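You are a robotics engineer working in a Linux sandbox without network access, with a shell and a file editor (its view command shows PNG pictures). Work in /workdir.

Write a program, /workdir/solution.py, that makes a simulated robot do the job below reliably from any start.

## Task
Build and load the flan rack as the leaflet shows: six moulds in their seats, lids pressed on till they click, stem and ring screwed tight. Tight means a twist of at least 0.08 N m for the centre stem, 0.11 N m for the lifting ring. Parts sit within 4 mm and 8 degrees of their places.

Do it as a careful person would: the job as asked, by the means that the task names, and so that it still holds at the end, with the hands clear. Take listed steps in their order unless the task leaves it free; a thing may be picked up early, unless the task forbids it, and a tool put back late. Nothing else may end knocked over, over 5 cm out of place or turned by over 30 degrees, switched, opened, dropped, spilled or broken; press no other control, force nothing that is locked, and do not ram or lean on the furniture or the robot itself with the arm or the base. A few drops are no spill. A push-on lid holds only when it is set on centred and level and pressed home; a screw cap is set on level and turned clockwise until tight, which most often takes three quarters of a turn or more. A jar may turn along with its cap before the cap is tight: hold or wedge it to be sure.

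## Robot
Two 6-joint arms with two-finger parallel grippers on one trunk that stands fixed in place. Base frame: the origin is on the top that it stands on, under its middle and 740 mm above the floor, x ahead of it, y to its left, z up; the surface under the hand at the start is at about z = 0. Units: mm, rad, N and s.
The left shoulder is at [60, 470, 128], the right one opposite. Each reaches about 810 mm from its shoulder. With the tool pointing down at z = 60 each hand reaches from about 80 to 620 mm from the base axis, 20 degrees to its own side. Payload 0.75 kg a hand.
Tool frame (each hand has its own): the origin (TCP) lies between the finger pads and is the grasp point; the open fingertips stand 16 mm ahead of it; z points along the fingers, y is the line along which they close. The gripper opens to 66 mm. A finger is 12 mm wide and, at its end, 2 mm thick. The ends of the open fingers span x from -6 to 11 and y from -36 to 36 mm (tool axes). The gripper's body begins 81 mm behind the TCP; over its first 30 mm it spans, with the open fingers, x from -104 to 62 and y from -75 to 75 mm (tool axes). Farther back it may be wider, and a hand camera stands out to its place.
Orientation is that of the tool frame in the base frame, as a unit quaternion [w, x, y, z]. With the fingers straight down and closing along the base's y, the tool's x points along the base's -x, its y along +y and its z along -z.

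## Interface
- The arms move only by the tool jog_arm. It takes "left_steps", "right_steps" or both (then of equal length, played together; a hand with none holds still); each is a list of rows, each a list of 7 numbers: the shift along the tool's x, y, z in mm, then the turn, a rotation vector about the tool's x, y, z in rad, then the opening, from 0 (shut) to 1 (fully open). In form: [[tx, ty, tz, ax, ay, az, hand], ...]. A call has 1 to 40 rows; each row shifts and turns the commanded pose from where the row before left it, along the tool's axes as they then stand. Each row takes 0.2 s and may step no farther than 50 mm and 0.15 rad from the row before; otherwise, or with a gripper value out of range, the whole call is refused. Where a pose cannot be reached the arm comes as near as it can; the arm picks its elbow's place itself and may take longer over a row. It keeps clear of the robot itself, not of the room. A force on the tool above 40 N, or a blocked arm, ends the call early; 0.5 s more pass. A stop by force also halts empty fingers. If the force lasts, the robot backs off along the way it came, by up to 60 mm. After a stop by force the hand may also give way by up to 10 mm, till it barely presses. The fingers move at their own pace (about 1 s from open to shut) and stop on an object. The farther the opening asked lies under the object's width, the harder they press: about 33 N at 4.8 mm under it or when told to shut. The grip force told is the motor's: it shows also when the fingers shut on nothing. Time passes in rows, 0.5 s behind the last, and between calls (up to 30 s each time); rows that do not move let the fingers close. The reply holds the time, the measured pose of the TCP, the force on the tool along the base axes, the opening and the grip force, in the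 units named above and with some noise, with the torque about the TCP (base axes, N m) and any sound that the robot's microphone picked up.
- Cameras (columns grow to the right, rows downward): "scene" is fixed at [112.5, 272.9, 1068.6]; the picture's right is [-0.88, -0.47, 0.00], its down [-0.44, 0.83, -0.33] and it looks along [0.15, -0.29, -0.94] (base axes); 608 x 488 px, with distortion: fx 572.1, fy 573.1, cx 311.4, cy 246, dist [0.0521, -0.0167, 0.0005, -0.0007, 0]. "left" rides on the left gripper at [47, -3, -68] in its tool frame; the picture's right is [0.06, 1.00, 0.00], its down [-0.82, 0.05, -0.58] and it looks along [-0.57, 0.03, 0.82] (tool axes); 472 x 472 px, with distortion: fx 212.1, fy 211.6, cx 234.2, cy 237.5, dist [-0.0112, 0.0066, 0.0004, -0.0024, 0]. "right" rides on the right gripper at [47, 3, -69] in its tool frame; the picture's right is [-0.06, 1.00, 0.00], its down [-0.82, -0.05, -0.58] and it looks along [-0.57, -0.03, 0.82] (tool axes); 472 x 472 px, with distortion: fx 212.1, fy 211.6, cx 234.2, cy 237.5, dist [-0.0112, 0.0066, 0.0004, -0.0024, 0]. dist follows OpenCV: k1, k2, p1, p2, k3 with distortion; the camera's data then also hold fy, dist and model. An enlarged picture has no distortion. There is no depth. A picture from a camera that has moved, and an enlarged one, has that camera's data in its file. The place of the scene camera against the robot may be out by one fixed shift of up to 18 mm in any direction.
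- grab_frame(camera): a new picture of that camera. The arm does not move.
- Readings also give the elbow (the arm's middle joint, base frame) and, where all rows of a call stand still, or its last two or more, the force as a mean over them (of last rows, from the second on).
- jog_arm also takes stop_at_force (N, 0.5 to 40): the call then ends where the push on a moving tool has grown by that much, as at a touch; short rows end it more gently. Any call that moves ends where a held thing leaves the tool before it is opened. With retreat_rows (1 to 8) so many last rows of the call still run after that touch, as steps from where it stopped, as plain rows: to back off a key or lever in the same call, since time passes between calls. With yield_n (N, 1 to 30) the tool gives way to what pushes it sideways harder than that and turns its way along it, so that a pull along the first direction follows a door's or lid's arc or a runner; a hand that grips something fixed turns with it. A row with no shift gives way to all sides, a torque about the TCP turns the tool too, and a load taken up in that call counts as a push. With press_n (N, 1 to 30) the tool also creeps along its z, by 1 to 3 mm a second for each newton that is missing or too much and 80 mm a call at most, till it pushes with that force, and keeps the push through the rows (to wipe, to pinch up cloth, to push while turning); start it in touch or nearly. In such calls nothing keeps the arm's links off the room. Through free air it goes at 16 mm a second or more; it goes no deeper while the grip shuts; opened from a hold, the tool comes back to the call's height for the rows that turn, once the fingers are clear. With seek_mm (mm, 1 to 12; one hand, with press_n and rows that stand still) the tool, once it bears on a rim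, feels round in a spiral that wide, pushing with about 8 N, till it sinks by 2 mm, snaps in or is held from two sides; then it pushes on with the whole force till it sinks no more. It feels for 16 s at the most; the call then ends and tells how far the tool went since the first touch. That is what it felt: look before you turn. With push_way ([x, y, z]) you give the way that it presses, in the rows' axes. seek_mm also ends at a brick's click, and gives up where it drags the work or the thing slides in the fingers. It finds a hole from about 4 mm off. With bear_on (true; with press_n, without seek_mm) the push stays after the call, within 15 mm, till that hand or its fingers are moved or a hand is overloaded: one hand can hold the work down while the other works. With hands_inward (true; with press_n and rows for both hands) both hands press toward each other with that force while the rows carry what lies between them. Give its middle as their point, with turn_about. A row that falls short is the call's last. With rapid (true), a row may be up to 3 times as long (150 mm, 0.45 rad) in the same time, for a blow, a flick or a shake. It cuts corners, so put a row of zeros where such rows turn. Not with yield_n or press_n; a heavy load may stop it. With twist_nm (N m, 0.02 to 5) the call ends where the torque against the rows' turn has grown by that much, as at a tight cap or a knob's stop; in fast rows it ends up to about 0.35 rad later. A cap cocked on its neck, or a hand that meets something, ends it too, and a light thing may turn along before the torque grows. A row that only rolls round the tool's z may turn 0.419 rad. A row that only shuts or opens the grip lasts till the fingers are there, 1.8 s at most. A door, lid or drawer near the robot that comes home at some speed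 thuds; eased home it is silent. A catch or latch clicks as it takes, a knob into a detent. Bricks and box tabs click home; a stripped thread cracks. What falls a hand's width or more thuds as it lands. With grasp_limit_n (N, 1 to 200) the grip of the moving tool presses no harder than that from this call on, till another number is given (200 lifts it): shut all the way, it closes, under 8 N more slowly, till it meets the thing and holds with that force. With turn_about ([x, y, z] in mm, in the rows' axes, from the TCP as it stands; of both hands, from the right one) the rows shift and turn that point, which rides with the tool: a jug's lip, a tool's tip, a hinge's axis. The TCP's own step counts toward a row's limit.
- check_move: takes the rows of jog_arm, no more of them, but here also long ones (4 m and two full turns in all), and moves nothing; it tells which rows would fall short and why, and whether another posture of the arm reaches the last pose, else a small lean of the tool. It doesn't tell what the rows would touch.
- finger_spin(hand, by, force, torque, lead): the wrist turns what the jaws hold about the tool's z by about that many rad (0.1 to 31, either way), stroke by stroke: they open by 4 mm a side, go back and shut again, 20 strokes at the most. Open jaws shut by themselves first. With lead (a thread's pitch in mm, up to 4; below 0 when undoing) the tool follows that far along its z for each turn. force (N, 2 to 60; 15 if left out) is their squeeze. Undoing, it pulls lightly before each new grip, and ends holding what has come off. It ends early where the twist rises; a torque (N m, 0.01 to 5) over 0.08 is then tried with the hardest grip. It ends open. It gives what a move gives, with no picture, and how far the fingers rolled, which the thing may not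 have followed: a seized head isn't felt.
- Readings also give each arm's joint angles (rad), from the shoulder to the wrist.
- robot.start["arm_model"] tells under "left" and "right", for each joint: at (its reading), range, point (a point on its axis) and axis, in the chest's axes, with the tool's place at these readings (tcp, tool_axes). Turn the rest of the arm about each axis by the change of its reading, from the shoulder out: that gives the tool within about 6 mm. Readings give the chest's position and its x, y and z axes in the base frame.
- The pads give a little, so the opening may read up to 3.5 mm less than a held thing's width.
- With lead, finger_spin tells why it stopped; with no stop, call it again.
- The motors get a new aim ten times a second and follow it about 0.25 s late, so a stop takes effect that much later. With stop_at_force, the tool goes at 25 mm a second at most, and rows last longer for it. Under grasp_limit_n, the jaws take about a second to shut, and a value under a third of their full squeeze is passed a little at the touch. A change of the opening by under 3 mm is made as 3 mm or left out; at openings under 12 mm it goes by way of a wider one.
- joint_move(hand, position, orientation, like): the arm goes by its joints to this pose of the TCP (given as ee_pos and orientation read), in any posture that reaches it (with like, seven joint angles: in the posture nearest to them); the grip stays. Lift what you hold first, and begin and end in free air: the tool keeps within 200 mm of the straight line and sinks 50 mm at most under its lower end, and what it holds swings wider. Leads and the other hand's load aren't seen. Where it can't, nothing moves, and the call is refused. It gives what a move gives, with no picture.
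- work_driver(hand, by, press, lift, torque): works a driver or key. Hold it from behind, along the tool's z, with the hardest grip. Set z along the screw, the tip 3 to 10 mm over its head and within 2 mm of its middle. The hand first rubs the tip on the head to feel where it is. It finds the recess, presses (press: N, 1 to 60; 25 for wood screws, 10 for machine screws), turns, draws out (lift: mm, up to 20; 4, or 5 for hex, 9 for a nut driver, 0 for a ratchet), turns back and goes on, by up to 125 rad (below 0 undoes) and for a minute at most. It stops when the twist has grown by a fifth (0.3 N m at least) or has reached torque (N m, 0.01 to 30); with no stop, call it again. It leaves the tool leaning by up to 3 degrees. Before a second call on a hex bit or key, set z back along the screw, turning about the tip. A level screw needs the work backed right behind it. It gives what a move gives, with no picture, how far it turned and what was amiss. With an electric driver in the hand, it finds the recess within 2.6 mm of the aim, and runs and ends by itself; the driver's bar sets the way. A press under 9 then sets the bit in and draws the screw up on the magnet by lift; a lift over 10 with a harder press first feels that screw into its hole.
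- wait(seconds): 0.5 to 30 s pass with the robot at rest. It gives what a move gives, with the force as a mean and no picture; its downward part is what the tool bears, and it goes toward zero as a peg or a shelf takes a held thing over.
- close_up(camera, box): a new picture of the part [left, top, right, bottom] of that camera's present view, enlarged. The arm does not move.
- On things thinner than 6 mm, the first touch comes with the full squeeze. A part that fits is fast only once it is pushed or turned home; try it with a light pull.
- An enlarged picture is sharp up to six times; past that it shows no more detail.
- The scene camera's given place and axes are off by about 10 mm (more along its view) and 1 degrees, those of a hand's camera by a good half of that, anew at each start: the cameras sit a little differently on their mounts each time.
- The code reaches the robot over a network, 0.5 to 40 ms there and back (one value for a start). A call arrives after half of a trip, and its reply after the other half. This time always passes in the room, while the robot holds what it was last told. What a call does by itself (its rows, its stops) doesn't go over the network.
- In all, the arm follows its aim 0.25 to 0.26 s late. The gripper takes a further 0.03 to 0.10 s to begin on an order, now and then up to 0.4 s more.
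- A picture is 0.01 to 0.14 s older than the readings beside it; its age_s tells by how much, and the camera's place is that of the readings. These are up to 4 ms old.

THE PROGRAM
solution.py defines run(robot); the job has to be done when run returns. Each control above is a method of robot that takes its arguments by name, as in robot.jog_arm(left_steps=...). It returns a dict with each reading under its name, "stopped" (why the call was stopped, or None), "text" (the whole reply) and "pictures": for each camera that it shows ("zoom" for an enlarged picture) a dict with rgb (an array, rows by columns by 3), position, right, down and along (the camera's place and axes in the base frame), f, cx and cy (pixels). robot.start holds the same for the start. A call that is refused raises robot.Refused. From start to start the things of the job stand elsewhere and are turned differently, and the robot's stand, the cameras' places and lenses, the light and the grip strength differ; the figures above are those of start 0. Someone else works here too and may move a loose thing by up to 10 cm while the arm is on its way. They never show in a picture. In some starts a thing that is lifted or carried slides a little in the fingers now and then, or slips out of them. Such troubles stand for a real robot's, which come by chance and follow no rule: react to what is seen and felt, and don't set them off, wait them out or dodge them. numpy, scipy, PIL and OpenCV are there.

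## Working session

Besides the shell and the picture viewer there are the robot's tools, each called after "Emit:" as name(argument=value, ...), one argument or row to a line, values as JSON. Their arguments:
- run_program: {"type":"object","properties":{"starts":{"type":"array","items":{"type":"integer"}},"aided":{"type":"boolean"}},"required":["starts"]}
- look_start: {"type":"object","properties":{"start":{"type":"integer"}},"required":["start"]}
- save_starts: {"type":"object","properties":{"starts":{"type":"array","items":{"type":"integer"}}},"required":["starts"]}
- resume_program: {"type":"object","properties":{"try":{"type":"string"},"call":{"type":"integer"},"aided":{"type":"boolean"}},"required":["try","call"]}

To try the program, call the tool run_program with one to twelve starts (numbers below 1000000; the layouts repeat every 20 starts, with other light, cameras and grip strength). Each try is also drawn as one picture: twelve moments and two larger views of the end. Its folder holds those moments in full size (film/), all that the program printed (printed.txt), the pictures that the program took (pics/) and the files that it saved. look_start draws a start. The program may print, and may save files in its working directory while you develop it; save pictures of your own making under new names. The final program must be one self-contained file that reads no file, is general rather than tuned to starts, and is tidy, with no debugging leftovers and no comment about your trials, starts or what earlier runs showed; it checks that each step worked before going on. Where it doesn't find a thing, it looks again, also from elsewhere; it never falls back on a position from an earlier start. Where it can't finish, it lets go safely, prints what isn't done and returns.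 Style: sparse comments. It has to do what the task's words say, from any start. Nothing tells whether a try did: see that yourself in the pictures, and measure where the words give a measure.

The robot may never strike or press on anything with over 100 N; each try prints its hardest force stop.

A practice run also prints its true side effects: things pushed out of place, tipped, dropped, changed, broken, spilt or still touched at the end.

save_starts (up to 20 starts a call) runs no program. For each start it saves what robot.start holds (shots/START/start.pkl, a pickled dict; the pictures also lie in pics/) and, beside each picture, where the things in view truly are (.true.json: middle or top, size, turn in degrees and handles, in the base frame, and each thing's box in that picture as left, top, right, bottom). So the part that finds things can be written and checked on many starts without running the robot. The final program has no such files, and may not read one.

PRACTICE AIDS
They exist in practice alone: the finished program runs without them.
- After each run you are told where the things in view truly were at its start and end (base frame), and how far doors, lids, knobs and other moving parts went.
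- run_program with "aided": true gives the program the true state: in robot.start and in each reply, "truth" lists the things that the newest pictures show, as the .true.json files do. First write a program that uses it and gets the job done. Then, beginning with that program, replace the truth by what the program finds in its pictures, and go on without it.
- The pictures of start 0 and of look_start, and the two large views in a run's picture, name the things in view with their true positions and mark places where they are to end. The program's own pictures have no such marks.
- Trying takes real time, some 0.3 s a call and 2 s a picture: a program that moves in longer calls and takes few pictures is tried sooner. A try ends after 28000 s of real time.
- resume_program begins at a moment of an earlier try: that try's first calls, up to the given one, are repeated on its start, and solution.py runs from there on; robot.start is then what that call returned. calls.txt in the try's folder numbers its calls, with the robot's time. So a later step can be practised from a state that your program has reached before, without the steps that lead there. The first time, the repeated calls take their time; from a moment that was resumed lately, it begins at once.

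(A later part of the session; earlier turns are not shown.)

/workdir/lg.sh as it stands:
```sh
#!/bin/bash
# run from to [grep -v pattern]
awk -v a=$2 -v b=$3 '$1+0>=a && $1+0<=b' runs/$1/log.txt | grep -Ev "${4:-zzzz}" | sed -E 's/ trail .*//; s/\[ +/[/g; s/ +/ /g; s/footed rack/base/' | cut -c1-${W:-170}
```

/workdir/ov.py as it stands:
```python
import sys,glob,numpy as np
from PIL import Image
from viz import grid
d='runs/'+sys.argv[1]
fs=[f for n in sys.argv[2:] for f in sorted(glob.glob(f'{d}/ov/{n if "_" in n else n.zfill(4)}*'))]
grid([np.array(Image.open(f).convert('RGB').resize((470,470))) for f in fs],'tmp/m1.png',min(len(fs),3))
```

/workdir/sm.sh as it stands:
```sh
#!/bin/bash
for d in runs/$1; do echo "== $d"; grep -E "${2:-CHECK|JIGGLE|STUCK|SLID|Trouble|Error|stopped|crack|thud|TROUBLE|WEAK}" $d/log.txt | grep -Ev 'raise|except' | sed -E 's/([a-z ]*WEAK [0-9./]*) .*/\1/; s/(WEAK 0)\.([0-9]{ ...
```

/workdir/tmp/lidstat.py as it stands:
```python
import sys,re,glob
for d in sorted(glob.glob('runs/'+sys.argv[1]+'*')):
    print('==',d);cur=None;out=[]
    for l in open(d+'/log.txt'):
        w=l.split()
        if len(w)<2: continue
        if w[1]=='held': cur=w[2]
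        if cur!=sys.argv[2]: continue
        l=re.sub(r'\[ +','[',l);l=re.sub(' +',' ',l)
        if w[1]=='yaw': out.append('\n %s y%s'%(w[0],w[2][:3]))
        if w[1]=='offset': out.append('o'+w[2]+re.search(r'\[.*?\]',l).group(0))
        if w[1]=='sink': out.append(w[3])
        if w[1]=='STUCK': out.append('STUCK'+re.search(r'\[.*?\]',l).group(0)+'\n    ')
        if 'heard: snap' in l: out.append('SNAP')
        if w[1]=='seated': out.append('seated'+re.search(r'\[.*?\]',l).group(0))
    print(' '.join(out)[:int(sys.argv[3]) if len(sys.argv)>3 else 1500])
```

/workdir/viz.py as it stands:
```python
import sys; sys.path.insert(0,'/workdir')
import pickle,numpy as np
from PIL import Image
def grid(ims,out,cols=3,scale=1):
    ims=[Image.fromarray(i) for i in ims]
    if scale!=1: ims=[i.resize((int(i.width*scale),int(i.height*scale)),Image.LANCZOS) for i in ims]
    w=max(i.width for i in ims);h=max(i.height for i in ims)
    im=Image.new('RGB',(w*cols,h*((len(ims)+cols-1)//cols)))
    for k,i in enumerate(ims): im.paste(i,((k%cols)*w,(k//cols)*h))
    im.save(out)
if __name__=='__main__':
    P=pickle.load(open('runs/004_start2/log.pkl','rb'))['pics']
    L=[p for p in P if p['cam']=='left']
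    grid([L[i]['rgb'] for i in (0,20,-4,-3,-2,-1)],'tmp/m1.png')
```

```bash
cd /workdir; W=170 ./lg.sh 030_start216 954 1000 "lower|sink"; W=170 ./lg.sh 030_start216 1070 1115 "lower|sink|press"
```

```text
 954 held lid 0.51/184 pad [3.0 0.4 11.3] axis [-13.0 0.2] moved [0.7 0.3 0.4] [0.2 -0.1 -0.1] open 12.5
 954 yaw 135.0 22.664707023492493
 955 travel right [187.4 53.0 189.3] t166.9 y121 miss [2.4 0.1 -13.8] room 19 t=1527
 956 held lid 0.51/183 pad [3.1 0.4 11.1] axis [-12.7 -0.2] moved [0.1 0.1 -0.2] [-0.9 -0.3 -2.5] open 12.3
 957 refit upper rack 0.47/102 [215.8 -1.3 83.2] t0.0 y60 moved [-1.0 -0.3 -1.3] [-0.0 -0.0 0.1]
 957 refit mould 0.57/99 [193.5 39.4 88.2] t0.0 y-60 moved [0.5 -0.4 0.0] [-0.0 0.0 -0.0]
 959 held lid 0.51/184 pad [3.1 0.4 11.1] axis [-12.6 -0.3] moved [0.0 0.0 -0.0] [-0.5 -0.1 -1.6] open 12.3
 960 refit upper rack 0.61/50 [216.2 -1.7 83.7] t0.0 y60 moved [0.5 -0.4 -0.8] [-0.0 -0.0 0.1]
 960 refit mould 0.53/71 [193.8 39.3 88.7] t0.0 y-60 moved [-0.1 0.4 0.0] [0.0 0.0 0.0]
 963 offset 2 [0.3 0.3 11.1] [0.0 0.0 0.0]
 967 STUCK lid [0.7 -0.5 3.3]
 969 lift right [0.0 0.0 20.7] miss [0.0 -0.4 1.8]
 970 held lid SLID 0.53/157 pad [3.1 0.4 11.0] axis [-14.0 -0.5] moved [0.3 0.1 -0.2] [0.9 1.4 4.8] open 12.5
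 971 refit upper rack 0.59/75 [216.0 -1.2 83.4] t0.0 y60 moved [-0.2 0.5 -1.1] [-0.0 -0.0 -0.1]
 971 refit mould WEAK 0.00/0 [193.6 39.9 88.4] t0.0 y-60 moved [0.0 0.0 0.0] [0.0 0.0 0.0]
 977 offset 5 [-1.3 0.3 8.5] [-1.0 0.6 0.0]
 980 STUCK lid [-2.5 0.9 3.0]
 982 lift right [0.0 0.0 21.0] miss [-0.4 0.3 1.7]
 983 held lid SLID 0.47/174 pad [3.1 0.3 10.8] axis [-19.2 -2.4] moved [1.5 0.5 -0.7] [4.4 5.9 20.8] open 12.7
 984 refit upper rack 0.69/43 [216.3 -2.1 84.0] t0.0 y61 moved [0.3 -1.0 -0.5] [-0.0 -0.0 0.4]
 984 refit mould 0.63/28 [193.3 38.3 89.0] t0.0 y-60 moved [-0.4 -0.4 0.0] [0.0 0.0 -0.0]
 985 offset 0 [0.1 -1.0 9.9] [0.1 -1.0 0.0]
 988 STUCK lid [-1.3 -0.8 9.5]
 990 lift right [0.0 0.0 14.5] miss [-0.7 -0.2 -0.6]
 991 held lid 0.41/143 pad [3.1 0.4 10.8] axis [-19.3 -2.3] moved [0.0 0.0 0.0] [-0.1 0.1 -0.7] open 12.5
 992 refit upper rack 0.39/63 [216.6 -2.5 84.3] t0.0 y61 moved [0.3 -0.3 -0.2] [-0.0 0.0 0.2]
 992 refit mould 0.38/38 [193.7 38.0 89.3] t0.0 y-59 moved [0.3 0.1 0.0] [-0.0 0.0 -0.0]
 995 offset 2 [0.1 1.1 10.5] [0.7 0.9 0.0]
 998 STUCK lid [-0.3 1.1 10.7]
1000 lift right [0.0 0.0 13.1] miss [0.2 -1.2 -5.2]
1070 lift right [0.0 0.0 15.3] miss [0.9 0.2 -0.3]
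1071 held lid 0.41/131 pad [3.0 0.3 11.0] axis [-20.7 -0.3] moved [-0.0 -0.0 0.1] [-0.9 0.0 -1.9] open 12.5
1072 refit upper rack 0.40/54 [216.8 -2.5 84.2] t0.0 y61 moved [-0.3 -0.1 -0.3] [-0.0 -0.0 0.0]
1072 refit mould 0.34/16 [192.7 38.2 89.2] t0.0 y-59 moved [-1.0 0.3 0.0] [0.0 -0.0 -0.0]
1074 offset 1 [1.0 2.5 9.3] [1.0 2.2 0.0]
1077 STUCK lid [0.5 2.6 10.1]
1079 lift right [0.0 0.0 13.9] miss [0.6 -1.5 -4.1]
1080 held lid 0.42/114 pad [2.9 0.4 11.1] axis [-20.7 0.0] moved [-0.0 -0.0 0.0] [-0.3 0.1 -1.5] open 12.5
1081 refit upper rack 0.43/71 [216.3 -1.5 83.5] t0.0 y60 moved [-0.5 1.1 -1.0] [-0.0 0.0 -0.5]
1081 refit mould WEAK 0.00/0 [193.6 39.2 88.5] t0.0 y-60 moved [0.0 0.0 0.0] [0.0 0.0 0.0]
1082 offset 0 [2.8 -0.2 10.4] [2.5 -0.3 0.0]
1085 STUCK lid [2.2 -0.1 10.7]
1087 lift right [0.0 0.0 13.4] miss [0.7 -1.0 1.4]
1087 TROUBLE Trouble("the lid doesn't go into its place")
1089 lift right [0.0 0.0 55.5] miss [2.5 -0.1 -8.1]
1090 travel right [228.7 22.8 232.5] t172.0 y72 miss [3.2 -1.2 -10.9] room 7 t=1714
1091 refit upper rack 0.41/137 [215.3 -1.3 83.3] t0.0 y60 moved [-0.9 0.2 -1.2] [0.0 0.0 -0.2]
1091 yaw 0.0 22.481272711810504
1092 travel right [184.8 51.4 188.9] t158.8 y-4 miss [-0.7 -3.0 -0.3] room 18 t=1720
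1093 held lid 0.43/184 pad [3.2 0.3 10.7] axis [-20.7 0.1] moved [0.3 -0.1 -0.4] [0.0 -0.0 -0.3] open 12.5
1094 refit upper rack 0.43/315 [215.2 -1.4 82.1] t0.1 y60 moved [-0.1 -0.1 -2.4] [0.1 -0.0 -0.1]
1094 refit mould 0.42/162 [190.5 39.2 87.1] t0.0 y-60 moved [-2.3 -0.1 -0.0] [0.0 -0.0 -0.0]
1096 held lid 0.45/184 pad [2.8 0.4 11.0] axis [-21.0 0.1] moved [-0.3 0.1 0.2] [-0.1 0.3 -0.0] open 12.5
1097 refit upper rack 0.43/286 [215.1 -1.7 82.2] t0.1 y60 moved [-0.1 -0.2 -2.3] [0.0 -0.1 -0.0]
1097 refit mould WEAK 0.32/85 [190.3 39.0 87.2] t0.0 y-60 moved [-0.2 0.0 -0.0] [0.0 -0.0 -0.0]
1101 offset 3 [0.4 -0.4 9.7] [0.0 0.0 0.0]
1109 > jog_arm {} [175.4, 52.8, 149.5] [-0.5, -3.2, 14.9] [0.0, 0.04, 0.03] 12.5 heard: snap
1112 lift right [-5.6 0.4 29.5] miss [-2.2 -0.2 1.9]
1113 refit upper rack 0.45/311 [215.4 -1.0 83.0] t0.1 y60 moved [0.2 0.6 -1.5] [0.1 -0.1 0.0]
1113 refit lid 0.56/241 [189.7 38.3 123.4] t0.6 y-60 moved [-0.8 -1.3 0.2] [0.5 -0.3 0.0]
1113 seated lid [0.8 -1.3 0.2] 0.6192784987863025
1114 CHECKPOINT lids2 t=1746
1115 travel right [215.6 -13.4 238.3] t172.0 y72 miss [-0.8 0.7 -4.5] room 28 t=1751
```

```bash
cd /workdir; cat > tmp/attempts.py <<'E'
import sys,re,glob,collections
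H=collections.defaultdict(list)
for d in sorted(sum([glob.glob('runs/'+a+'*') for a in sys.argv[1:]],[])):
    cur=None;n=0;hs=[];up=False
    for l in open(d+'/log.txt'):
        w=l.split()
        if len(w)<2: continue
        if 'CHECKPOINT ring' in l: up=True
        if w[1]=='held': cur=w[2]
        if w[1]=='yaw': n=0
        if w[1]=='STUCK': n+=1
        if w[1]=='seated': H[w[2]+('2' if up else '')].append(n)
        if "doesn't go into" in l: H[cur+('2' if up else '')].append(99)
for k,v in H.items(): print(k,sorted(collections.Counter(v).items()))
E
python3 tmp/attempts.py 025 026 027 028 029 030
```

```text
stem [(0, 28)]
mould [(0, 72), (99, 4)]
lid [(0, 57), (1, 5), (2, 2), (3, 2)]
pillar [(0, 59), (1, 2)]
upper [(0, 9), (1, 3), (2, 3), (3, 3), (4, 1), (5, 1)]
sleeve [(0, 15), (1, 3), (2, 1), (4, 1)]
ring [(0, 13), (2, 2), (5, 1), (9, 2), (10, 1), (99, 4)]
mould2 [(0, 51)]
lid2 [(0, 45), (1, 2), (3, 1), (6, 1), (7, 1), (99, 11)]
```

```bash
cd /workdir; ./sm.sh 030_start204 'TROUBLE|CHECK'; n=$(grep -n "fingers missed the ring" runs/030_start204/log.txt | head -1 | awk '{print $2}'); echo $n; W=230 ./lg.sh 030_start204 $((n-22)) $((n+12)) "stands"
```

```text
== runs/030_start204
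 117 <prepare>166; 137 <centre>196; 219 <stem>368; 284 <moulds>481; 379 <lids>616; 450 <pillars>721; 457 <check>737; 546 <upper>867; 598 <sleeve>925; 608 TROUBLE Trouble('the right arm was stopped: stopped in row 1 (right hand): the held thing left the tool; the comman; 641 TROUBLE Trouble('the fingers missed the ring'); 656 TROUBLE Trouble('the fingers missed the ring'); 671 TROUBLE Trouble('the fingers missed the ring'); 686 TROUBLE Trouble('the fingers missed the ring'); 701 TROUBLE Trouble('the fingers missed the ring'); 857 <ring>1376; 866 TROUBLE Trouble('the left arm was stopped: stopped in row 6 (left hand): the held thing left the tool; the commande; 957 <moulds2>1568;1051 <lids2>1714;1054 <check2>1722;
641
 621 travel right [350.0 -130.0 215.0] t158.0 y0 miss [-4.8 -1.7 -2.4] room 30 t=958
 624 travel right [370.0 -360.0 215.0] t158.0 y0 miss [-1.3 0.3 -2.9] room 30 t=961
 627 travel right [240.0 -390.0 215.0] t180.0 y0 miss [1.3 1.0 -0.1] room 30 t=962
 629 find ring [235.7 -168.0 20.3] 113 0.39 340
 630 travel right [225.3 -159.8 180.5] t172.0 y63 miss [-1.6 -4.3 -1.9] room 30 t=970
 631 refit ring 0.59/212 [235.7 -167.3 24.8] t115.9 y-140 moved [0.0 0.7 4.5] [0.8 -6.3 3.2]
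 631 survey right 
 632 travel right [231.9 -161.3 77.7] t146.1 y-58 miss [0.2 -1.8 -0.1] room 10 t=975
 633 refit ring 0.46/193 [234.9 -167.4 24.6] t115.4 y-140 moved [-0.8 -0.1 -0.2] [0.1 0.7 -0.2]
 634 lower right [231.2 -161.4 56.6] miss [-3.8 -1.4 -1.6] [-0.1 0.7 -0.2]
 635 refit ring 0.46/196 [234.8 -167.3 24.2] t115.4 y-140 moved [-0.1 0.0 -0.4] [0.1 -0.1 -0.0]
 636 lower right [231.1 -161.4 32.2] miss [2.2 1.9 19.0] [0.8 -0.8 0.8]
 637 > jog_arm {} [228.7, -170.5, 51.6] [-0.9, -3.7, 5.3] [0.75, 0.26, 0.17] 56.0 stops so far: 1, the hardest at 48 N | stopped in row 7 (right hand): the force on the tool passed its limit at 48 N (the readings are from after th
 637 lower right [231.1 -161.4 32.2] miss [0.5 0.8 19.7] [1.0 -0.6 -0.2]
 638 > jog_arm {} [229.9, -170.2, 51.5] [-0.9, -2.0, 5.2] [0.76, 0.26, 0.19] 56.0 stops so far: 2, the hardest at 48 N | stopped in row 10 (right hand): the force on the tool passed its limit at 44 N (the readings are from after t
 638 lower right [231.1 -161.4 32.2] miss [1.7 1.2 19.7] [0.9 -0.6 0.2]
 639 > jog_arm {} [230.2, -169.6, 50.8] [-5.6, -16.8, 34.0] [3.27, 1.0, 1.25] 56.0 stops so far: 2, the hardest at 48 N
 639 lower right [231.1 -161.4 32.2] miss [2.0 1.8 19.0] [0.8 -0.4 0.5]
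 640 > jog_arm {} [231.4, -169.4, 50.5] [-3.9, -14.4, 32.9] [2.92, 0.91, 1.05] 0.0 stops so far: 2, the hardest at 48 N
 641 > jog_arm {} [232.1, -169.2, 50.3] [-3.8, -15.1, 31.2] [2.99, 0.94, 1.12] 55.6 stops so far: 2, the hardest at 48 N
 641 TROUBLE Trouble('the fingers missed the ring')
 642 > jog_arm {} [232.5, -169.2, 50.5] [-3.8, -10.7, 24.7] [2.4, 0.78, 0.91] 55.6 stops so far: 2, the hardest at 48 N
 643 > jog_arm {} [232.6, -169.2, 50.5] [-3.4, -12.3, 24.5] [2.37, 0.78, 0.89] 65.6 stops so far: 2, the hardest at 48 N
 644 > jog_arm {} [231.0, -164.5, 106.5] [0.4, 0.5, -2.5] [0.14, -0.06, -0.03] 65.6 stops so far: 2, the hardest at 48 N
 644 lift right [0.0 0.0 70.0] miss [-1.3 3.8 -13.7]
 645 > jog_arm {} [189.6, -14.2, 241.7] [-2.2, -7.2, -3.2] [-0.08, 0.03, -0.08] 65.6 stops so far: 2, the hardest at 48 N
 645 travel right [191.3 -2.8 239.0] t172.0 y75 miss [-0.4 -4.2 -1.4] room 30 t=1000
 646 refit upper rack 0.66/749 [184.7 -1.0 85.4] t0.2 y59 moved [0.3 -0.3 0.9] [0.1 0.1 -0.6]
 647 > jog_arm {} [226.3, -169.3, 80.9] [-0.9, 0.0, 2.0] [-0.09, 0.07, 0.06] 55.6 stops so far: 2, the hardest at 48 N
 647 travel right [231.0 -161.4 77.2] t146.6 y-58 miss [-1.7 1.8 4.3] room 13 t=1007
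 648 refit ring 0.48/194 [236.6 -166.5 24.3] t114.5 y-130 moved [1.8 0.8 0.1] [-2.0 4.5 2.3]
 649 > jog_arm {} [228.0, -166.5, 52.7] [-2.1, -2.7, 14.3] [1.14, 0.46, 0.33] 55.6 stops so far: 2, the hardest at 48 N
 649 lower right [233.2 -160.5 56.4] miss [-2.2 3.2 -3.8] [0.6 -0.1 0.4]
 650 refit ring 0.46/197 [236.6 -166.5 24.0] t113.9 y-131 moved [0.0 0.0 -0.3] [1.3 -0.8 0.7]
 651 > jog_arm {} [232.8, -164.8, 51.4] [-0.9, -2.0, 5.8] [0.7, 0.27, 0.16] 55.6 stops so far: 3, the hardest at 48 N | stopped in row 10 (right hand): the force on the tool passed its limit at 42 N (the readings are from after th
 651 lower right [233.1 -160.6 32.1] miss [2.6 5.5 19.5] [1.3 -0.7 0.5]
 652 > jog_arm {} [232.2, -165.3, 49.8] [-3.7, -9.9, 32.1] [2.89, 0.95, 0.95] 55.6 stops so far: 3, the hardest at 48 N
 652 lower right [233.1 -160.6 32.1] miss [1.9 5.0 17.9] [1.6 -0.8 0.7]
 653 > jog_arm {} [230.7, -166.4, 50.9] [-1.2, -3.1, 4.3] [0.61, 0.24, 0.15] 55.6 stops so far: 4, the hardest at 50 N | stopped in row 8 (right hand): the force on the tool passed its limit at 50 N (the readings are from after th
 653 lower right [233.1 -160.6 32.1] miss [0.5 3.8 18.9] [1.1 -0.7 -0.2]
```

```bash
cd /workdir; grep -E "stopped in row" runs/030_start*/log.txt | grep -v "torque" | sed -E 's/\[ +/[/g; s/ +/ /g; s/runs\/030_//; s/log.txt//' | cut -c1-200 | grep -v "left the tool" | head -30; ./sm.sh 030_start212 'TROUBLE|CHECK'
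```

```text
start204/: 637 > jog_arm {} [228.7, -170.5, 51.6] [-0.9, -3.7, 5.3] [0.75, 0.26, 0.17] 56.0 stops so far: 1, the hardest at 48 N | stopped in row 7 (right hand): the force on the tool passed its limit
start204/: 638 > jog_arm {} [229.9, -170.2, 51.5] [-0.9, -2.0, 5.2] [0.76, 0.26, 0.19] 56.0 stops so far: 2, the hardest at 48 N | stopped in row 10 (right hand): the force on the tool passed its limi
start204/: 651 > jog_arm {} [232.8, -164.8, 51.4] [-0.9, -2.0, 5.8] [0.7, 0.27, 0.16] 55.6 stops so far: 3, the hardest at 48 N | stopped in row 10 (right hand): the force on the tool passed its limit
start204/: 653 > jog_arm {} [230.7, -166.4, 50.9] [-1.2, -3.1, 4.3] [0.61, 0.24, 0.15] 55.6 stops so far: 4, the hardest at 50 N | stopped in row 8 (right hand): the force on the tool passed its limit
start204/: 655 > jog_arm {} [231.9, -166.9, 50.4] [-1.2, -1.7, 6.6] [0.7, 0.29, 0.18] 6.0 stops so far: 5, the hardest at 50 N | stopped in row 1 (right hand): the force on the tool passed its limit a
start204/: 666 > jog_arm {} [231.3, -169.9, 47.2] [-1.2, -2.7, 5.3] [0.78, 0.37, 0.26] 56.0 stops so far: 6, the hardest at 50 N | stopped in row 10 (right hand): the force on the tool passed its limi
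start204/: 668 > jog_arm {} [230.4, -171.1, 46.7] [-1.4, -2.1, 4.7] [0.8, 0.34, 0.28] 56.0 stops so far: 7, the hardest at 50 N | stopped in row 9 (right hand): the force on the tool passed its limit 
start204/: 681 > jog_arm {} [232.0, -163.7, 52.8] [-1.5, -2.7, 5.2] [0.71, 0.26, 0.16] 56.0 stops so far: 8, the hardest at 50 N | stopped in row 8 (right hand): the force on the tool passed its limit
start204/: 683 > jog_arm {} [231.2, -164.0, 52.3] [-0.3, -2.2, 4.5] [0.66, 0.24, 0.15] 56.0 stops so far: 9, the hardest at 50 N | stopped in row 7 (right hand): the force on the tool passed its limit
start204/: 684 > jog_arm {} [232.3, -163.9, 52.3] [-1.7, -2.6, 5.3] [0.7, 0.27, 0.2] 56.0 stops so far: 10, the hardest at 50 N | stopped in row 10 (right hand): the force on the tool passed its limit
start204/: 697 > jog_arm {} [231.2, -165.7, 49.8] [-1.0, -3.8, 4.3] [0.66, 0.31, 0.21] 56.0 stops so far: 11, the hardest at 50 N | stopped in row 8 (right hand): the force on the tool passed its limi
start204/: 699 > jog_arm {} [231.2, -165.8, 49.6] [-0.9, -2.7, 5.2] [0.71, 0.33, 0.19] 56.0 stops so far: 12, the hardest at 50 N | stopped in row 8 (right hand): the force on the tool passed its limi
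start212/: 520 > jog_arm {} [336.9, -294.4, 95.0] [0.7, -0.2, -1.0] [0.27, 0.08, -0.04] 17.8 stops so far: 1, the hardest at 45 N | stopped in row 9 (right hand): the force on the tool passed its limi
start212/: 521 > jog_arm {} [333.9, -294.4, 97.8] [0.1, 1.3, 0.4] [0.33, 0.11, -0.08] 17.8 stops so far: 2, the hardest at 45 N | stopped in row 4 (right hand): the force on the tool passed its limit 
start219/: 940 > jog_arm {} [267.2, 16.4, 150.0] [-1.9, -3.1, -0.4] [0.03, -0.11, -0.02] 12.6 stops so far: 1, the hardest at 40 N | stopped in row 3 (right hand): the force on the tool passed its lim
start219/: 990 > jog_arm {} [266.5, 17.2, 150.0] [-0.1, -0.4, 1.1] [0.0, -0.15, -0.01] 12.2 stops so far: 2, the hardest at 42 N | stopped in row 3 (right hand): the force on the tool passed its limit
start219/:1025 > jog_arm {} [266.1, 16.4, 150.2] [0.4, -0.9, 1.7] [-0.05, -0.09, -0.03] 12.2 stops so far: 3, the hardest at 42 N | stopped in row 3 (right hand): the force on the tool passed its limi
start219/:1108 > jog_arm {} [265.9, 16.9, 150.5] [-1.5, -5.5, -2.9] [0.09, -0.06, -0.04] 12.6 stops so far: 4, the hardest at 42 N | stopped in row 2 (right hand): the force on the tool passed its lim
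start219/:1149 > jog_arm {} [265.7, 16.9, 150.6] [-2.7, -6.1, -1.3] [0.06, -0.04, -0.03] 12.6 stops so far: 5, the hardest at 42 N | stopped in row 2 (right hand): the force on the tool passed its lim
start219/:1295 > jog_arm {} [264.0, 18.1, 150.7] [-2.7, -7.1, -3.3] [0.05, -0.05, -0.03] 12.6 stops so far: 6, the hardest at 42 N | stopped in row 3 (right hand): the force on the tool passed its lim
start219/:1302 > jog_arm {} [246.8, -244.9, 72.1] [-0.6, -2.0, 4.0] [-0.03, 0.04, 0.08] 12.6 stops so far: 7, the hardest at 51 N | stopped in row 5 (right hand): the force on the tool passed its limi
start219/:1343 > jog_arm {} [266.5, 16.0, 148.9] [-1.2, -3.6, -1.1] [0.06, -0.13, -0.04] 12.2 stops so far: 8, the hardest at 51 N | stopped in row 2 (right hand): the force on the tool passed its lim
start219/:1396 > jog_arm {} [267.5, 17.8, 149.0] [-2.0, -4.4, -1.5] [0.08, -0.07, -0.03] 12.6 stops so far: 9, the hardest at 51 N | stopped in row 2 (right hand): the force on the tool passed its lim
start219/:1448 > jog_arm {} [266.1, 17.0, 149.2] [-1.7, -1.9, -2.1] [0.05, -0.12, -0.02] 12.6 stops so far: 10, the hardest at 51 N | stopped in row 2 (right hand): the force on the tool passed its li
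start219/:1482 > jog_arm {} [266.5, 18.1, 149.1] [-1.3, -3.5, -0.8] [0.06, -0.13, 0.01] 12.6 stops so far: 11, the hardest at 51 N | stopped in row 2 (right hand): the force on the tool passed its lim
== runs/030_start212
 115 <prepare>161; 135 <centre>190; 219 <stem>364; 285 <moulds>480; 361 <lids>592; 435 <pillars>701; 440 <check>712; 510 <upper>805; 534 TROUBLE Trouble('the fingers missed the sleeve'); 541 TROUBLE Trouble('the sleeve is not where it was'); 668 <sleeve>1025; 798 <ring>1257; 864 <moulds2>1365; 948 <lids2>1487; 951 <check2>1492;
```

```bash
cd /workdir; W=230 ./lg.sh 030_start212 509 545 "stands"; grep -n "sleeve" runs/030_start212/log.txt | head -5; ls runs/030_start212 | head -40
```

```text
 509 refit upper rack 0.64/661 [213.9 -0.0 85.1] t0.1 y-180 moved [-0.9 -1.3 -0.1] [-0.1 -0.1 0.3]
 509 seated upper rack [-1.6 0.1 -0.1] 0.12909832673314298
 510 CHECKPOINT upper t=805
 511 travel right [504.4 -202.0 70.0] t168.7 y-178 miss [1.4 2.8 1.4] room -5 t=812
 512 refit sleeve 0.67/157 [481.5 -202.8 11.8] t90.2 y93 moved [0.5 0.2 -2.6] [-0.1 0.9 0.2]
 513 lower right [505.1 -201.7 46.0] miss [2.7 5.4 13.7] [1.3 -0.8 -0.4]
 514 refit sleeve 0.68/162 [481.4 -202.4 11.9] t90.2 y93 moved [-0.0 0.4 0.0] [-0.0 0.0 -0.0]
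 515 lower right [505.1 -201.4 22.1] miss [-0.2 0.2 0.3] [0.1 -0.3 0.0]
 517 lift right [0.0 0.0 34.0] miss [-0.5 -0.4 -6.0]
 518 held sleeve 0.64/121 pad [0.8 0.0 10.4] axis [56.1 0.1] moved [-1.9 -0.0 0.4] [0.0 0.1 0.1] open 17.8
 519 travel right [321.7 -295.3 76.2] t101.8 y120 miss [4.8 9.1 8.4] room -11 t=826
 520 > jog_arm {} [336.9, -294.4, 95.0] [0.7, -0.2, -1.0] [0.27, 0.08, -0.04] 17.8 stops so far: 1, the hardest at 45 N | stopped in row 9 (right hand): the force on the tool passed its limit at 45 N (the readings are from after t
 520 lower right [321.7 -295.3 58.2] miss [4.4 6.5 25.7] [2.6 -0.9 1.6]
 521 > jog_arm {} [333.9, -294.4, 97.8] [0.1, 1.3, 0.4] [0.33, 0.11, -0.08] 17.8 stops so far: 2, the hardest at 45 N | stopped in row 4 (right hand): the force on the tool passed its limit at 42 N (the readings are from after the
 521 lower right [321.7 -295.3 43.2] miss [1.6 6.2 43.4] [1.5 -1.0 0.2]
 522 > jog_arm {} [333.8, -294.4, 98.0] [-2.9, -5.6, 15.0] [1.5, 1.42, 0.79] 17.8 stops so far: 2, the hardest at 45 N
 522 sink 49.3 49.5 9.0 0
 523 > jog_arm {} [334.1, -294.6, 97.4] [-0.2, -1.8, 9.5] [1.07, 0.84, 0.24] 17.8 stops so far: 2, the hardest at 45 N
 523 sink 49.5 48.9 2.5 3
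 524 > jog_arm {} [334.2, -294.7, 97.3] [-1.6, -2.1, 12.0] [1.17, 1.14, 0.58] 17.8 stops so far: 2, the hardest at 45 N
 524 sink 48.9 48.8 2.5 6
 525 > jog_arm {} [334.2, -294.6, 97.2] [-0.8, 0.1, 1.0] [0.28, 0.16, 0.08] 17.8 stops so far: 2, the hardest at 45 N
 526 > jog_arm {} [334.2, -294.6, 97.2] [1.1, 0.2, -0.6] [0.15, -0.02, 0.04] 37.8 stops so far: 2, the hardest at 45 N
 527 > jog_arm {} [334.0, -293.3, 160.2] [-0.1, -0.1, -3.5] [0.08, 0.01, -0.01] 37.8 stops so far: 2, the hardest at 45 N
 527 lift right [0.0 0.0 60.0] miss [1.4 2.1 4.2]
 528 > jog_arm {} [330.8, -305.0, 134.5] [4.6, 3.6, 0.9] [-0.1, 0.05, -0.03] 37.8 stops so far: 2, the hardest at 45 N
 528 travel right [329.3 -296.0 139.6] t178.3 y55 miss [-0.3 1.4 -1.8] room 28 t=842
 529 refit sleeve WEAK 0.26/157 [340.3 -293.0 60.7] t5.0 y30 moved [11.3 4.5 0.2] [3.4 -0.2 0.1]
 530 > jog_arm {} [340.0, -302.5, 119.3] [0.4, 1.4, 2.8] [-0.04, 0.04, -0.05] 37.8 stops so far: 2, the hardest at 45 N
 530 lower right [340.4 -293.5 118.8] miss [-1.4 0.7 4.5] [0.3 -0.6 0.1]
 531 refit sleeve WEAK 0.25/159 [342.1 -294.6 59.9] t7.2 y30 moved [1.7 -1.6 -0.8] [2.1 2.5 0.1]
 532 > jog_arm {} [344.1, -305.0, 90.5] [0.4, 0.4, 2.7] [-0.08, 0.02, -0.03] 37.8 stops so far: 2, the hardest at 45 N
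 532 lower right [343.6 -296.3 93.9] miss [0.5 0.1 -0.1] [0.0 0.2 -0.2]
 533 > jog_arm {} [344.1, -305.3, 89.5] [-0.2, 0.2, 1.4] [0.03, 0.02, 0.03] 0.0 stops so far: 2, the hardest at 45 N
 534 > jog_arm {} [344.1, -305.3, 89.3] [-1.4, 0.1, 1.1] [-0.04, 0.06, -0.02] 38.0 stops so far: 2, the hardest at 45 N
 534 TROUBLE Trouble('the fingers missed the sleeve')
 535 > jog_arm {} [344.5, -305.1, 89.0] [0.8, 0.8, 0.8] [-0.02, 0.03, 0.0] 38.0 stops so far: 2, the hardest at 45 N
 536 > jog_arm {} [343.7, -305.0, 88.0] [-1.6, -0.6, 2.1] [-0.02, -0.07, -0.01] 58.0 stops so far: 2, the hardest at 45 N
 537 > jog_arm {} [345.2, -307.1, 158.1] [0.6, 0.1, -2.7] [0.04, -0.02, 0.07] 58.0 stops so far: 2, the hardest at 45 N
 537 lift right [0.0 0.0 70.0] miss [0.7 -1.7 0.6]
 538 > jog_arm {} [228.9, -21.9, 221.3] [-2.4, -7.9, -3.1] [0.06, 0.01, 0.11] 58.0 stops so far: 2, the hardest at 45 N
 538 travel right [212.7 -5.9 228.4] t172.0 y72 miss [0.5 -3.2 -2.9] room 30 t=857
 539 refit upper rack 0.72/762 [214.1 0.2 85.5] t0.1 y-180 moved [0.2 0.2 1.0] [0.0 -0.1 -0.0]
 540 > jog_arm {} [345.3, -306.7, 135.0] [3.9, 2.7, 1.2] [-0.07, 0.04, 0.11] 38.0 stops so far: 2, the hardest at 45 N
 540 travel right [345.5 -298.7 138.6] t172.8 y-156 miss [-0.7 1.0 0.0] room 30 t=862
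 541 refit sleeve WEAK 0.06/161 [335.3 -292.2 60.2] t12.2 y30 moved [-6.8 2.4 0.3] [4.6 2.1 0.0]
 541 TROUBLE Trouble('the sleeve is not where it was')
 542 > jog_arm {} [345.0, -306.7, 133.8] [0.1, 0.5, 2.9] [-0.08, 0.06, -0.06] 38.0 stops so far: 2, the hardest at 45 N
 543 > jog_arm {} [345.1, -307.0, 132.6] [-1.4, 0.3, 1.3] [-0.04, -0.06, -0.06] 58.0 stops so far: 2, the hardest at 45 N
 544 > jog_arm {} [347.1, -308.2, 202.5] [-0.4, -0.7, -3.7] [0.08, -0.03, 0.05] 58.0 stops so far: 2, the hardest at 45 N
 544 lift right [0.0 0.0 70.0] miss [1.2 -1.0 0.2]
 545 > jog_arm {} [228.0, -21.7, 220.8] [-3.1, -7.3, -3.7] [0.1, 0.01, -0.04] 58.0 stops so far: 2, the hardest at 45 N
 545 travel right [212.9 -5.6 228.9] t172.0 y72 miss [-0.6 -3.2 -4.0] room 30 t=871
99: 110 find sleeve [ 483.2 -202.1   13.3] 90 0.4 88
101: 112 refit sleeve  0.61/129 [ 480.9 -202.9   14.4] t89.3 y93 moved [-2.3 -0.8  1.2] [ 0.0 -0.3 -0.2]
114:      sleeve [ 480.9 -202.9   14.4] t89.3 y93 
521: 512 refit sleeve  0.67/157 [ 481.5 -202.8   11.8] t90.2 y93 moved [ 0.5  0.2 -2.6] [-0.1  0.9  0.2]
523: 514 refit sleeve  0.68/162 [ 481.4 -202.4   11.9] t90.2 y93 moved [-0.0  0.4  0.0] [-0.0  0.0 -0.0]
calls.txt
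ck_centre.pkl
ck_check.pkl
ck_check2.pkl
ck_lids.pkl
ck_lids2.pkl
ck_moulds.pkl
ck_moulds2.pkl
ck_pillars.pkl
ck_prepare.pkl
ck_ring.pkl
ck_sleeve.pkl
ck_stem.pkl
ck_upper.pkl
d.pkl
film
film.png
log.txt
ov
pics
printed.txt
scan_562.pkl
solution.py
sv_547.pkl
vw
```

```bash
cd /workdir; for s in stem mould lid pillar upper sleeve ring; do echo -n "$s: "; grep -h "STUCK $s" runs/02[5-9]*/log.txt runs/030*/log.txt | sed -E 's/.*\[//; s/\]//' | awk '{printf "%d\n",$3+0.5}' | sort -n | uniq -c | awk '{printf "%s×%s ",$2,$1}'; echo; done; for d in runs/02[5-9]* runs/030*; do n=$(grep -c "STUCK ring" $d/log.txt); [ $n -gt 0 ] && echo $d $n $(grep "STUCK ring" $d/log.txt | sed -E 's/.*\[//; s/\]//' | awk '{printf "%s ",$3}'); done
```

```text
stem: 
mould: 5×1 6×1 9×1 10×2 11×1 12×4 13×1 15×1 18×3 19×1 20×1 21×3 22×1 23×1 25×1 26×1 
lid: -6×1 -2×1 -1×1 0×23 1×45 2×1 3×4 4×27 5×12 6×21 7×1 9×3 10×5 11×4 12×2 14×1 18×2 19×1 20×2 22×1 
pillar: 14×1 15×1 
upper: 8×1 9×2 10×1 16×2 17×1 58×14 59×4 68×1 70×1 
sleeve: 3×1 32×1 33×6 34×1 
ring: 5×3 6×5 7×17 8×17 9×18 13×1 
runs/026_start1 9 8.5 8.9 8.6 8.8 8.4 8.8 6.8 8.6 8.4
runs/026_start13 2 8.4 8.0
runs/026_start18 10 8.7 8.7 8.8 8.8 8.9 8.9 8.2 7.4 8.8 8.7
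runs/026_start5 24 8.4 8.5 8.4 8.6 8.2 8.3 8.5 8.5 8.2 8.3 8.3 8.4 7.6 7.9 7.9 7.4 7.1 7.3 6.8 7.1 7.0 6.8 7.2 12.5
runs/027_start4 9 6.9 6.6 6.2 6.5 6.5 6.4 7.1 6.5 5.3
runs/030_start204 2 7.2 8.0
runs/030_start216 5 4.8 5.2 6.2 6.3 6.4
```

```bash
cd /workdir; for r in 026 027 028 029 030; do python3 tmp/lidstat.py $r ring 900 | grep -v "^$" | tr '\n' ' ' | sed -E 's/== runs\//\n/g; s/ +/ /g; s/STUCK/X/g; s/(o[0-9]\[[^]]*\])[^X s]*( [0-9.-]+)* /\1/g' ; done | cut -c1-420
```

```text
026_start1 562 y165 o0[-0.5 0.1 10.7]X[0.0 -0.1 8.5] o2[0.9 0.0 11.3]X[1.8 0.3 8.9] o0[-0.3 -0.6 11.5]X[0.1 -0.6 8.6] o2[0.5 1.5 11.7]X[0.8 1.3 8.8] o4[1.2 -1.2 11.1]X[1.1 -1.4 8.4] o1[-1.7 0.5 12.3]X[-0.6 0.6 8.8] o1[-1.2 -1.2 10.8]X[-0.8 -2.8 6.8] o0[-0.8 1.1 14.1]X[0.2 0.7 8.6] o1[1.8 1.0 12.5]X[1.8 0.6 8.4] o0[0.1 -1.1 11.8]seated[-1.3 0.2 1.9] 
026_start10 
026_start13 520 y285 o0[-0.1 -0.3 12.3]X[-1.4 -0.9 8.4] o6[0.3 -0.0 11.4]X[-0.7 0.1 8.0] o3[-1.4 0.5 11.8]seated[-0.2 -0.0 -0.4] 
026_start18 588 y59. o1[-0.4 -0.2 12.3]X[0.8 0.0 8.7] o0[0.7 0.5 12.5]X[2.3 0.3 8.7] o0[0.9 -1.2 12.5]X[2.1 -1.2 8.8] o0[-0.8 1.0 10.4]X[0.2 0.5 8.8] o0[-1.1 -1.2 12.7]X[0.2 -1.0 8.9] o0[1.6 -0.4 12.7]X[3.2 -0.0 8.9] o0[0.2 1.7 11.5]X[0.7 1.8 8.2] o1[-1.2 -0.2 13.0]X[-0.4 1.2 7.4] o0[-0.0 -1.7 11.3]X[1.3 -1.3 8.8] o0[2.1 1.4 11.6]X[2.5 1.5 8.7] o0[-2.3 0.5 12.9]seated[-0.4 0.1 1.4] 
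026_start5 529 y59. o1[-0.6 -0.2 12.7]X[1.3 -0.2 8.4] o1[0.5 -0.3 12.2]X[1.7 -0.1 8.5] o1[0.4 0.9 13.5]X[1.6 0.8 8.4] o0[-1.4 1.0 12.2]X[0.1 1.3 8.6] o2[-0.0 -1.4 11.5]X[1.4 -1.7 8.2] o1[1.4 -0.1 12.5]X[1.8 -0.8 8.3] o0[-1.4 -0.6 13.1]X[-0.5 -1.1 8.5] o0[-0.0 1.8 11.6]X[1.5 1.5 8.5] o0[0.9 -1.8 12.4]X[2.1 -2.0 8.2] o0[1.8 0.8 12.0]X[3.4 0.9 8.3] o0[-1.1 -1.4 12.6]X[-0.5 -2.1 8.3] o0[-0.4 0.6 12.6]X[0.5 0.0 8.4] 639 y
026_start7 550 y180 o3[0.7 0.2 12.3]seated[-0.2 0.2 1.1] 
027_start111 
027_start112 707 y285 
027_start114 593 y180 o0[0.1 0.2 11.7]seated[-0.0 1.2 0.5] 
027_start115 
027_start116 
027_start117 
027_start2 594 y300 o1[-0.2 -0.1 12.2]seated[0.2 0.0 0.3] 
027_start3 537 y195 o1[-0.7 0.3 11.7]seated[-1.2 0.1 0.1] 
027_start4 594 y180 o2[0.3 -0.3 11.0]X[1.5 -0.1 6.9] o1[-1.8 -0.2 10.5]X[-1.0 -0.2 6.6] o3[-0.6 1.0 10.9]X[-0.3 1.0 6.2] o2[-0.1 -0.9 12.4]X[0.5 -1.0 6.5] o2[0.8 0.5 12.9]X[0.9 0.4 6.5] o0[-0.9 -1.3 12.0]X[-0.2 -2.6 6.4] o0[0.3 2.1 12.4]X[0.4 1.8 7.1] o2[-1.6 0.7 11.7]X[-0.8 1.0 6.5] o1[1.6 -0.4 13.4]X[2.1 -0.6 5.3] o1[-1.9 -0.9 12.0]seated[0.0 0.0 0.0] 768 y59. o0[-0.2 -0.3 10.9]seated[1.2 0.0 1.8] 
027_start6 580 y180 o5[-0.4 0.5 10.7]seated[0.7 0.4 0.2] 
027_start8 564 y300 o1[-0.0 -0.1 11.1]seated[-0.0 -0.7 -0.0] 
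027_start9 
028_start4 
029_start9 
030_start121 673 y285 o3[0.6 0.2 11.5]seated[-0.7 0.4 0.3] 
030_start123 
030_start125 
030_start127 
030_start130 
030_start133 665 y45. o0[-0.4 -0.2 13.1]seated[0.9 0.2 0.1] 
030_start201 623 y59. o0[-0.2 -0.1 11.2]seated[-0.8 0.2 -0.0] 
030_start204 607 y180 717 y195 o1[-0.0 -0.2 11.7]X[-0.1 -0.3 7.2] o0[1.2 0.8 13.0]X[1.0 1.0 8.0] o0[-1.3 0.8 11.9]seated[-1.5 -0.3 -0.1] 
030_start209 674 y180 o0[0.3 -0.5 12.3]seated[0.4 0.3 0.1] 
030_start212 677 y300 o0[-0.5 0.3 12.0]seated[-0.5 -0.2 0.2] 
030_start216 569 y195 576 y165 2.5 1.5 1.4 1.1 629 y45. o2[-0.4 -0.5 12.5]X[-0.2 -1.2 4.8] o3[0.4 0.1 12.0]X[-0.2 -1.1 5.2] o2[-0.0 1.9 12.3]X[2.4 2.2 6.2] o2[-0.9 1.1 12.2]X[-0.2 0.6 6.3] o1[1.2 -0.2 10.6]X[2.3 -0.4 6.4] o2[-2.3 -0.7 12.0]seated[-0.8 -2.0 -0.5] 
030_start219 559 y45. o1[-0.3 -0.6 13.7]seated[-0.1 -0.2 0.3] 
```

```bash
cd /workdir; cat dev.py | head -60; grep -E "^ ?(629|63[0-9]) " runs/030_start216/log.txt | cut -c1-200; ls runs/030_start216/vw | awk -F_ '$1>=625 && $1<=640' | tr '\n' ' '; python3 ov.py 030_start216 0631_held 0632_fit 0635_fit
```

```text
import sys; sys.path.insert(0,'/workdir')
import pickle, json, glob
from core import *
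from viz import grid
np.set_printoptions(precision=2,suppress=True,linewidth=200)
def overlay(view,items,scale=2,crop=True,pad=25):
    im=cv2.resize(view.rgb.astype(np.uint8),None,fx=scale,fy=scale,interpolation=cv2.INTER_CUBIC);allp=[]
    for sh,pose in items:
        px=outline(sh,pose,view,4)[1];allp.append(px)
        for q in px: cv2.circle(im,tuple(int(round(v)) for v in (q*scale+(scale-1)/2)),1,(0,255,0),-1)
    if crop and len(np.vstack(allp)):
        a=np.vstack(allp);lo=np.maximum(a.min(0)-pad,0)*scale;hi=(a.max(0)+pad)*scale
        im=im[int(lo[1]):int(hi[1]),int(lo[0]):int(hi[0])]
    return im
def tune(make,g,sets,free,steps=(1.,.5,.25,.1),sp=[1,1,1,.02,.02,.02]):
    g=dict(g)
    def ev(g,keep=False):
        sh=make(g);tot=0
        for s in sets:
            f=fit_shape(sh,s[1],s[0],sp,(2,2));tot+=f.score
            if keep:s[1]=f.pose
        return tot/len(sets)
    for st in steps:
        for k in free:
            c=[(ev({**g,k:g[k]+d*st}),d) for d in(-2,-1,0,1,2)]
            g[k]=round(g[k]+max(c)[1]*st,2);sc=ev(g,True)
        print(round(sc,3),g)
    return g
def multistart(sh,guess,views,sp=4,n=40,reaches=(12,6,3,2)):
    r=np.random.default_rng(0)
    fs=[fit_shape(sh,guess.moved(np.r_[r.normal(0,sp,3),r.normal(0,.02,3)]),views,[6,6,6,.05,.05,.05],reaches) for k in range(n)]
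    return max(fs,key=lambda f:f.score*f.count**.5)
def readq(ch,read,side,view=None):
    q=np.array(read[side+'_joint angles'])[JOINTS]
    return ch.refine(view.told@ch.told_mount.inv if view else reported_pose(read,side),q)
def trueview(C,sn,p):
    v=View(p);ch=C[sn,p['cam']];v.tool=ch.true(readq(ch,p['read'],p['cam'],v))[0];v.pose=v.tool@ch.mount();return v
def rectify(v,origin,ex,ez,xr,zr,s=5,step=10):
    X,Z=np.meshgrid(np.arange(xr[0],xr[1],1/s),np.arange(zr[1],zr[0],-1/s))
    im=sample(v.rgb,v.project(origin+X[...,None]*ex+Z[...,None]*ez));im=(255*(im/255)**.6).astype(np.uint8)
    for x in range(-200,200,step):
        for z in range(-200,200,step):
            if xr[0]<=x<xr[1] and zr[0]<z<=zr[1]: cv2.circle(im,(int((x-xr[0])*s),int((zr[1]-z)*s)),2 if x==0 or z==0 else 1,(255,0,0) if x==0 or z==0 else (0,255,0),-1)
    return im
from PIL import Image
def loadview(png):
    j=json.load(open(png[:-4]+'.json'));j['rgb']=np.array(Image.open(png).convert('RGB'));return View(j)
def truth(sn):
    T=[]
    for f in glob.glob(f'shots/{sn%20}/pics/*.true.json'):
        for t in json.load(open(f))['things']:
            if all(norm(np.subtract(t['centre'],u['centre']))>3 for u in T):T.append(t)
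    return T
def survey(f):
    S=pickle.load(open(f'runs/{f}/survey.pkl','rb'));V={'left':[],'right':[]}
    for h,v in S['views']: v.rgb=v.rgb.astype(np.float32);v.field=None;V[h].append(v)
    T=truth(int(f.split('start')[1]));off=S['rack'].p-[t for t in T if t['name'].startswith('footed')][0]['centre'];off[2]=0
    for t in T:t['p']=t['centre']+off
    return S,V,T
SURV=['007_start0','007_start1','008_start10','008_start18','008_start7','008_start5']
 629 held ring   0.52/154 pad [2.5 0.4 8.2] axis [-55.2   0.6] moved [ 0.5  0.4 -0.0] [ 0.2  0.5 -0.6] open 20.9
 629 yaw 45.0 9.75036216923481
 630 travel right [208.8  -4.3 194.1] t105.6 y21 miss [-1.3 -4.0  0.9] room 27 t=1004
 631 held ring   0.36/156 pad [2.8 0.5 7.6] axis [-55.2   0.6] moved [ 0.4  0.1 -0.6] [-0.2  0.1 -0.0] open 20.9
 632 refit upper rack  0.63/41 [213.2   0.6  84.2] t0.0 y60 moved [-2.2  1.9 -0.3] [ 0.0  0.0 -0.1]
 633 lower right [207.2  -2.2 181.0] miss [-1.3 -3.7 -2.9] [-0.9 -0.2 -0.6] trail [-14.8   4.4  -6.9  14.3  -9.0 -10.3]
 634 held ring   0.41/156 pad [2.7 0.3 8.0] axis [-55.3   0.5] moved [-0.2 -0.1  0.4] [0.0 0.2 0.0] open 20.9
 635 refit upper rack  0.57/122 [213.4   1.1  83.6] t0.0 y59 moved [ 0.2  0.5 -0.9] [ 0.0  0.0 -1.0]
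 636 lower right [207.0  -1.6 166.3] miss [-0.1 -1.0  0.5] [ 0.0 -0.2 -0.1] trail [-15.6   5.7  -9.1  15.3 -11.5 -11.9]
 637 lower right [207.0  -1.6 166.3] miss [-0.9  0.9  1.0] [0.0 0.2 0.2] trail [-16.3   7.4  -7.4  13.6  -8.8  -8.8]
 638 lower right [207.0  -1.6 166.3] miss [ 0.2 -0.6  0.5] [ 0.1 -0.1 -0.0] trail [-16.4   8.4  -9.4  15.8  -9.9 -11.6]
 638 offset 2 [-0.4 -0.5 12.5] [0.0 0.0 0.0]
 639 sink 12.5 5.6 7.5 0
0629_held_ring.pkl 0631_held_ring.pkl 0632_fit_upper.pkl 0634_held_ring.pkl 0635_fit_upper.pkl 
```

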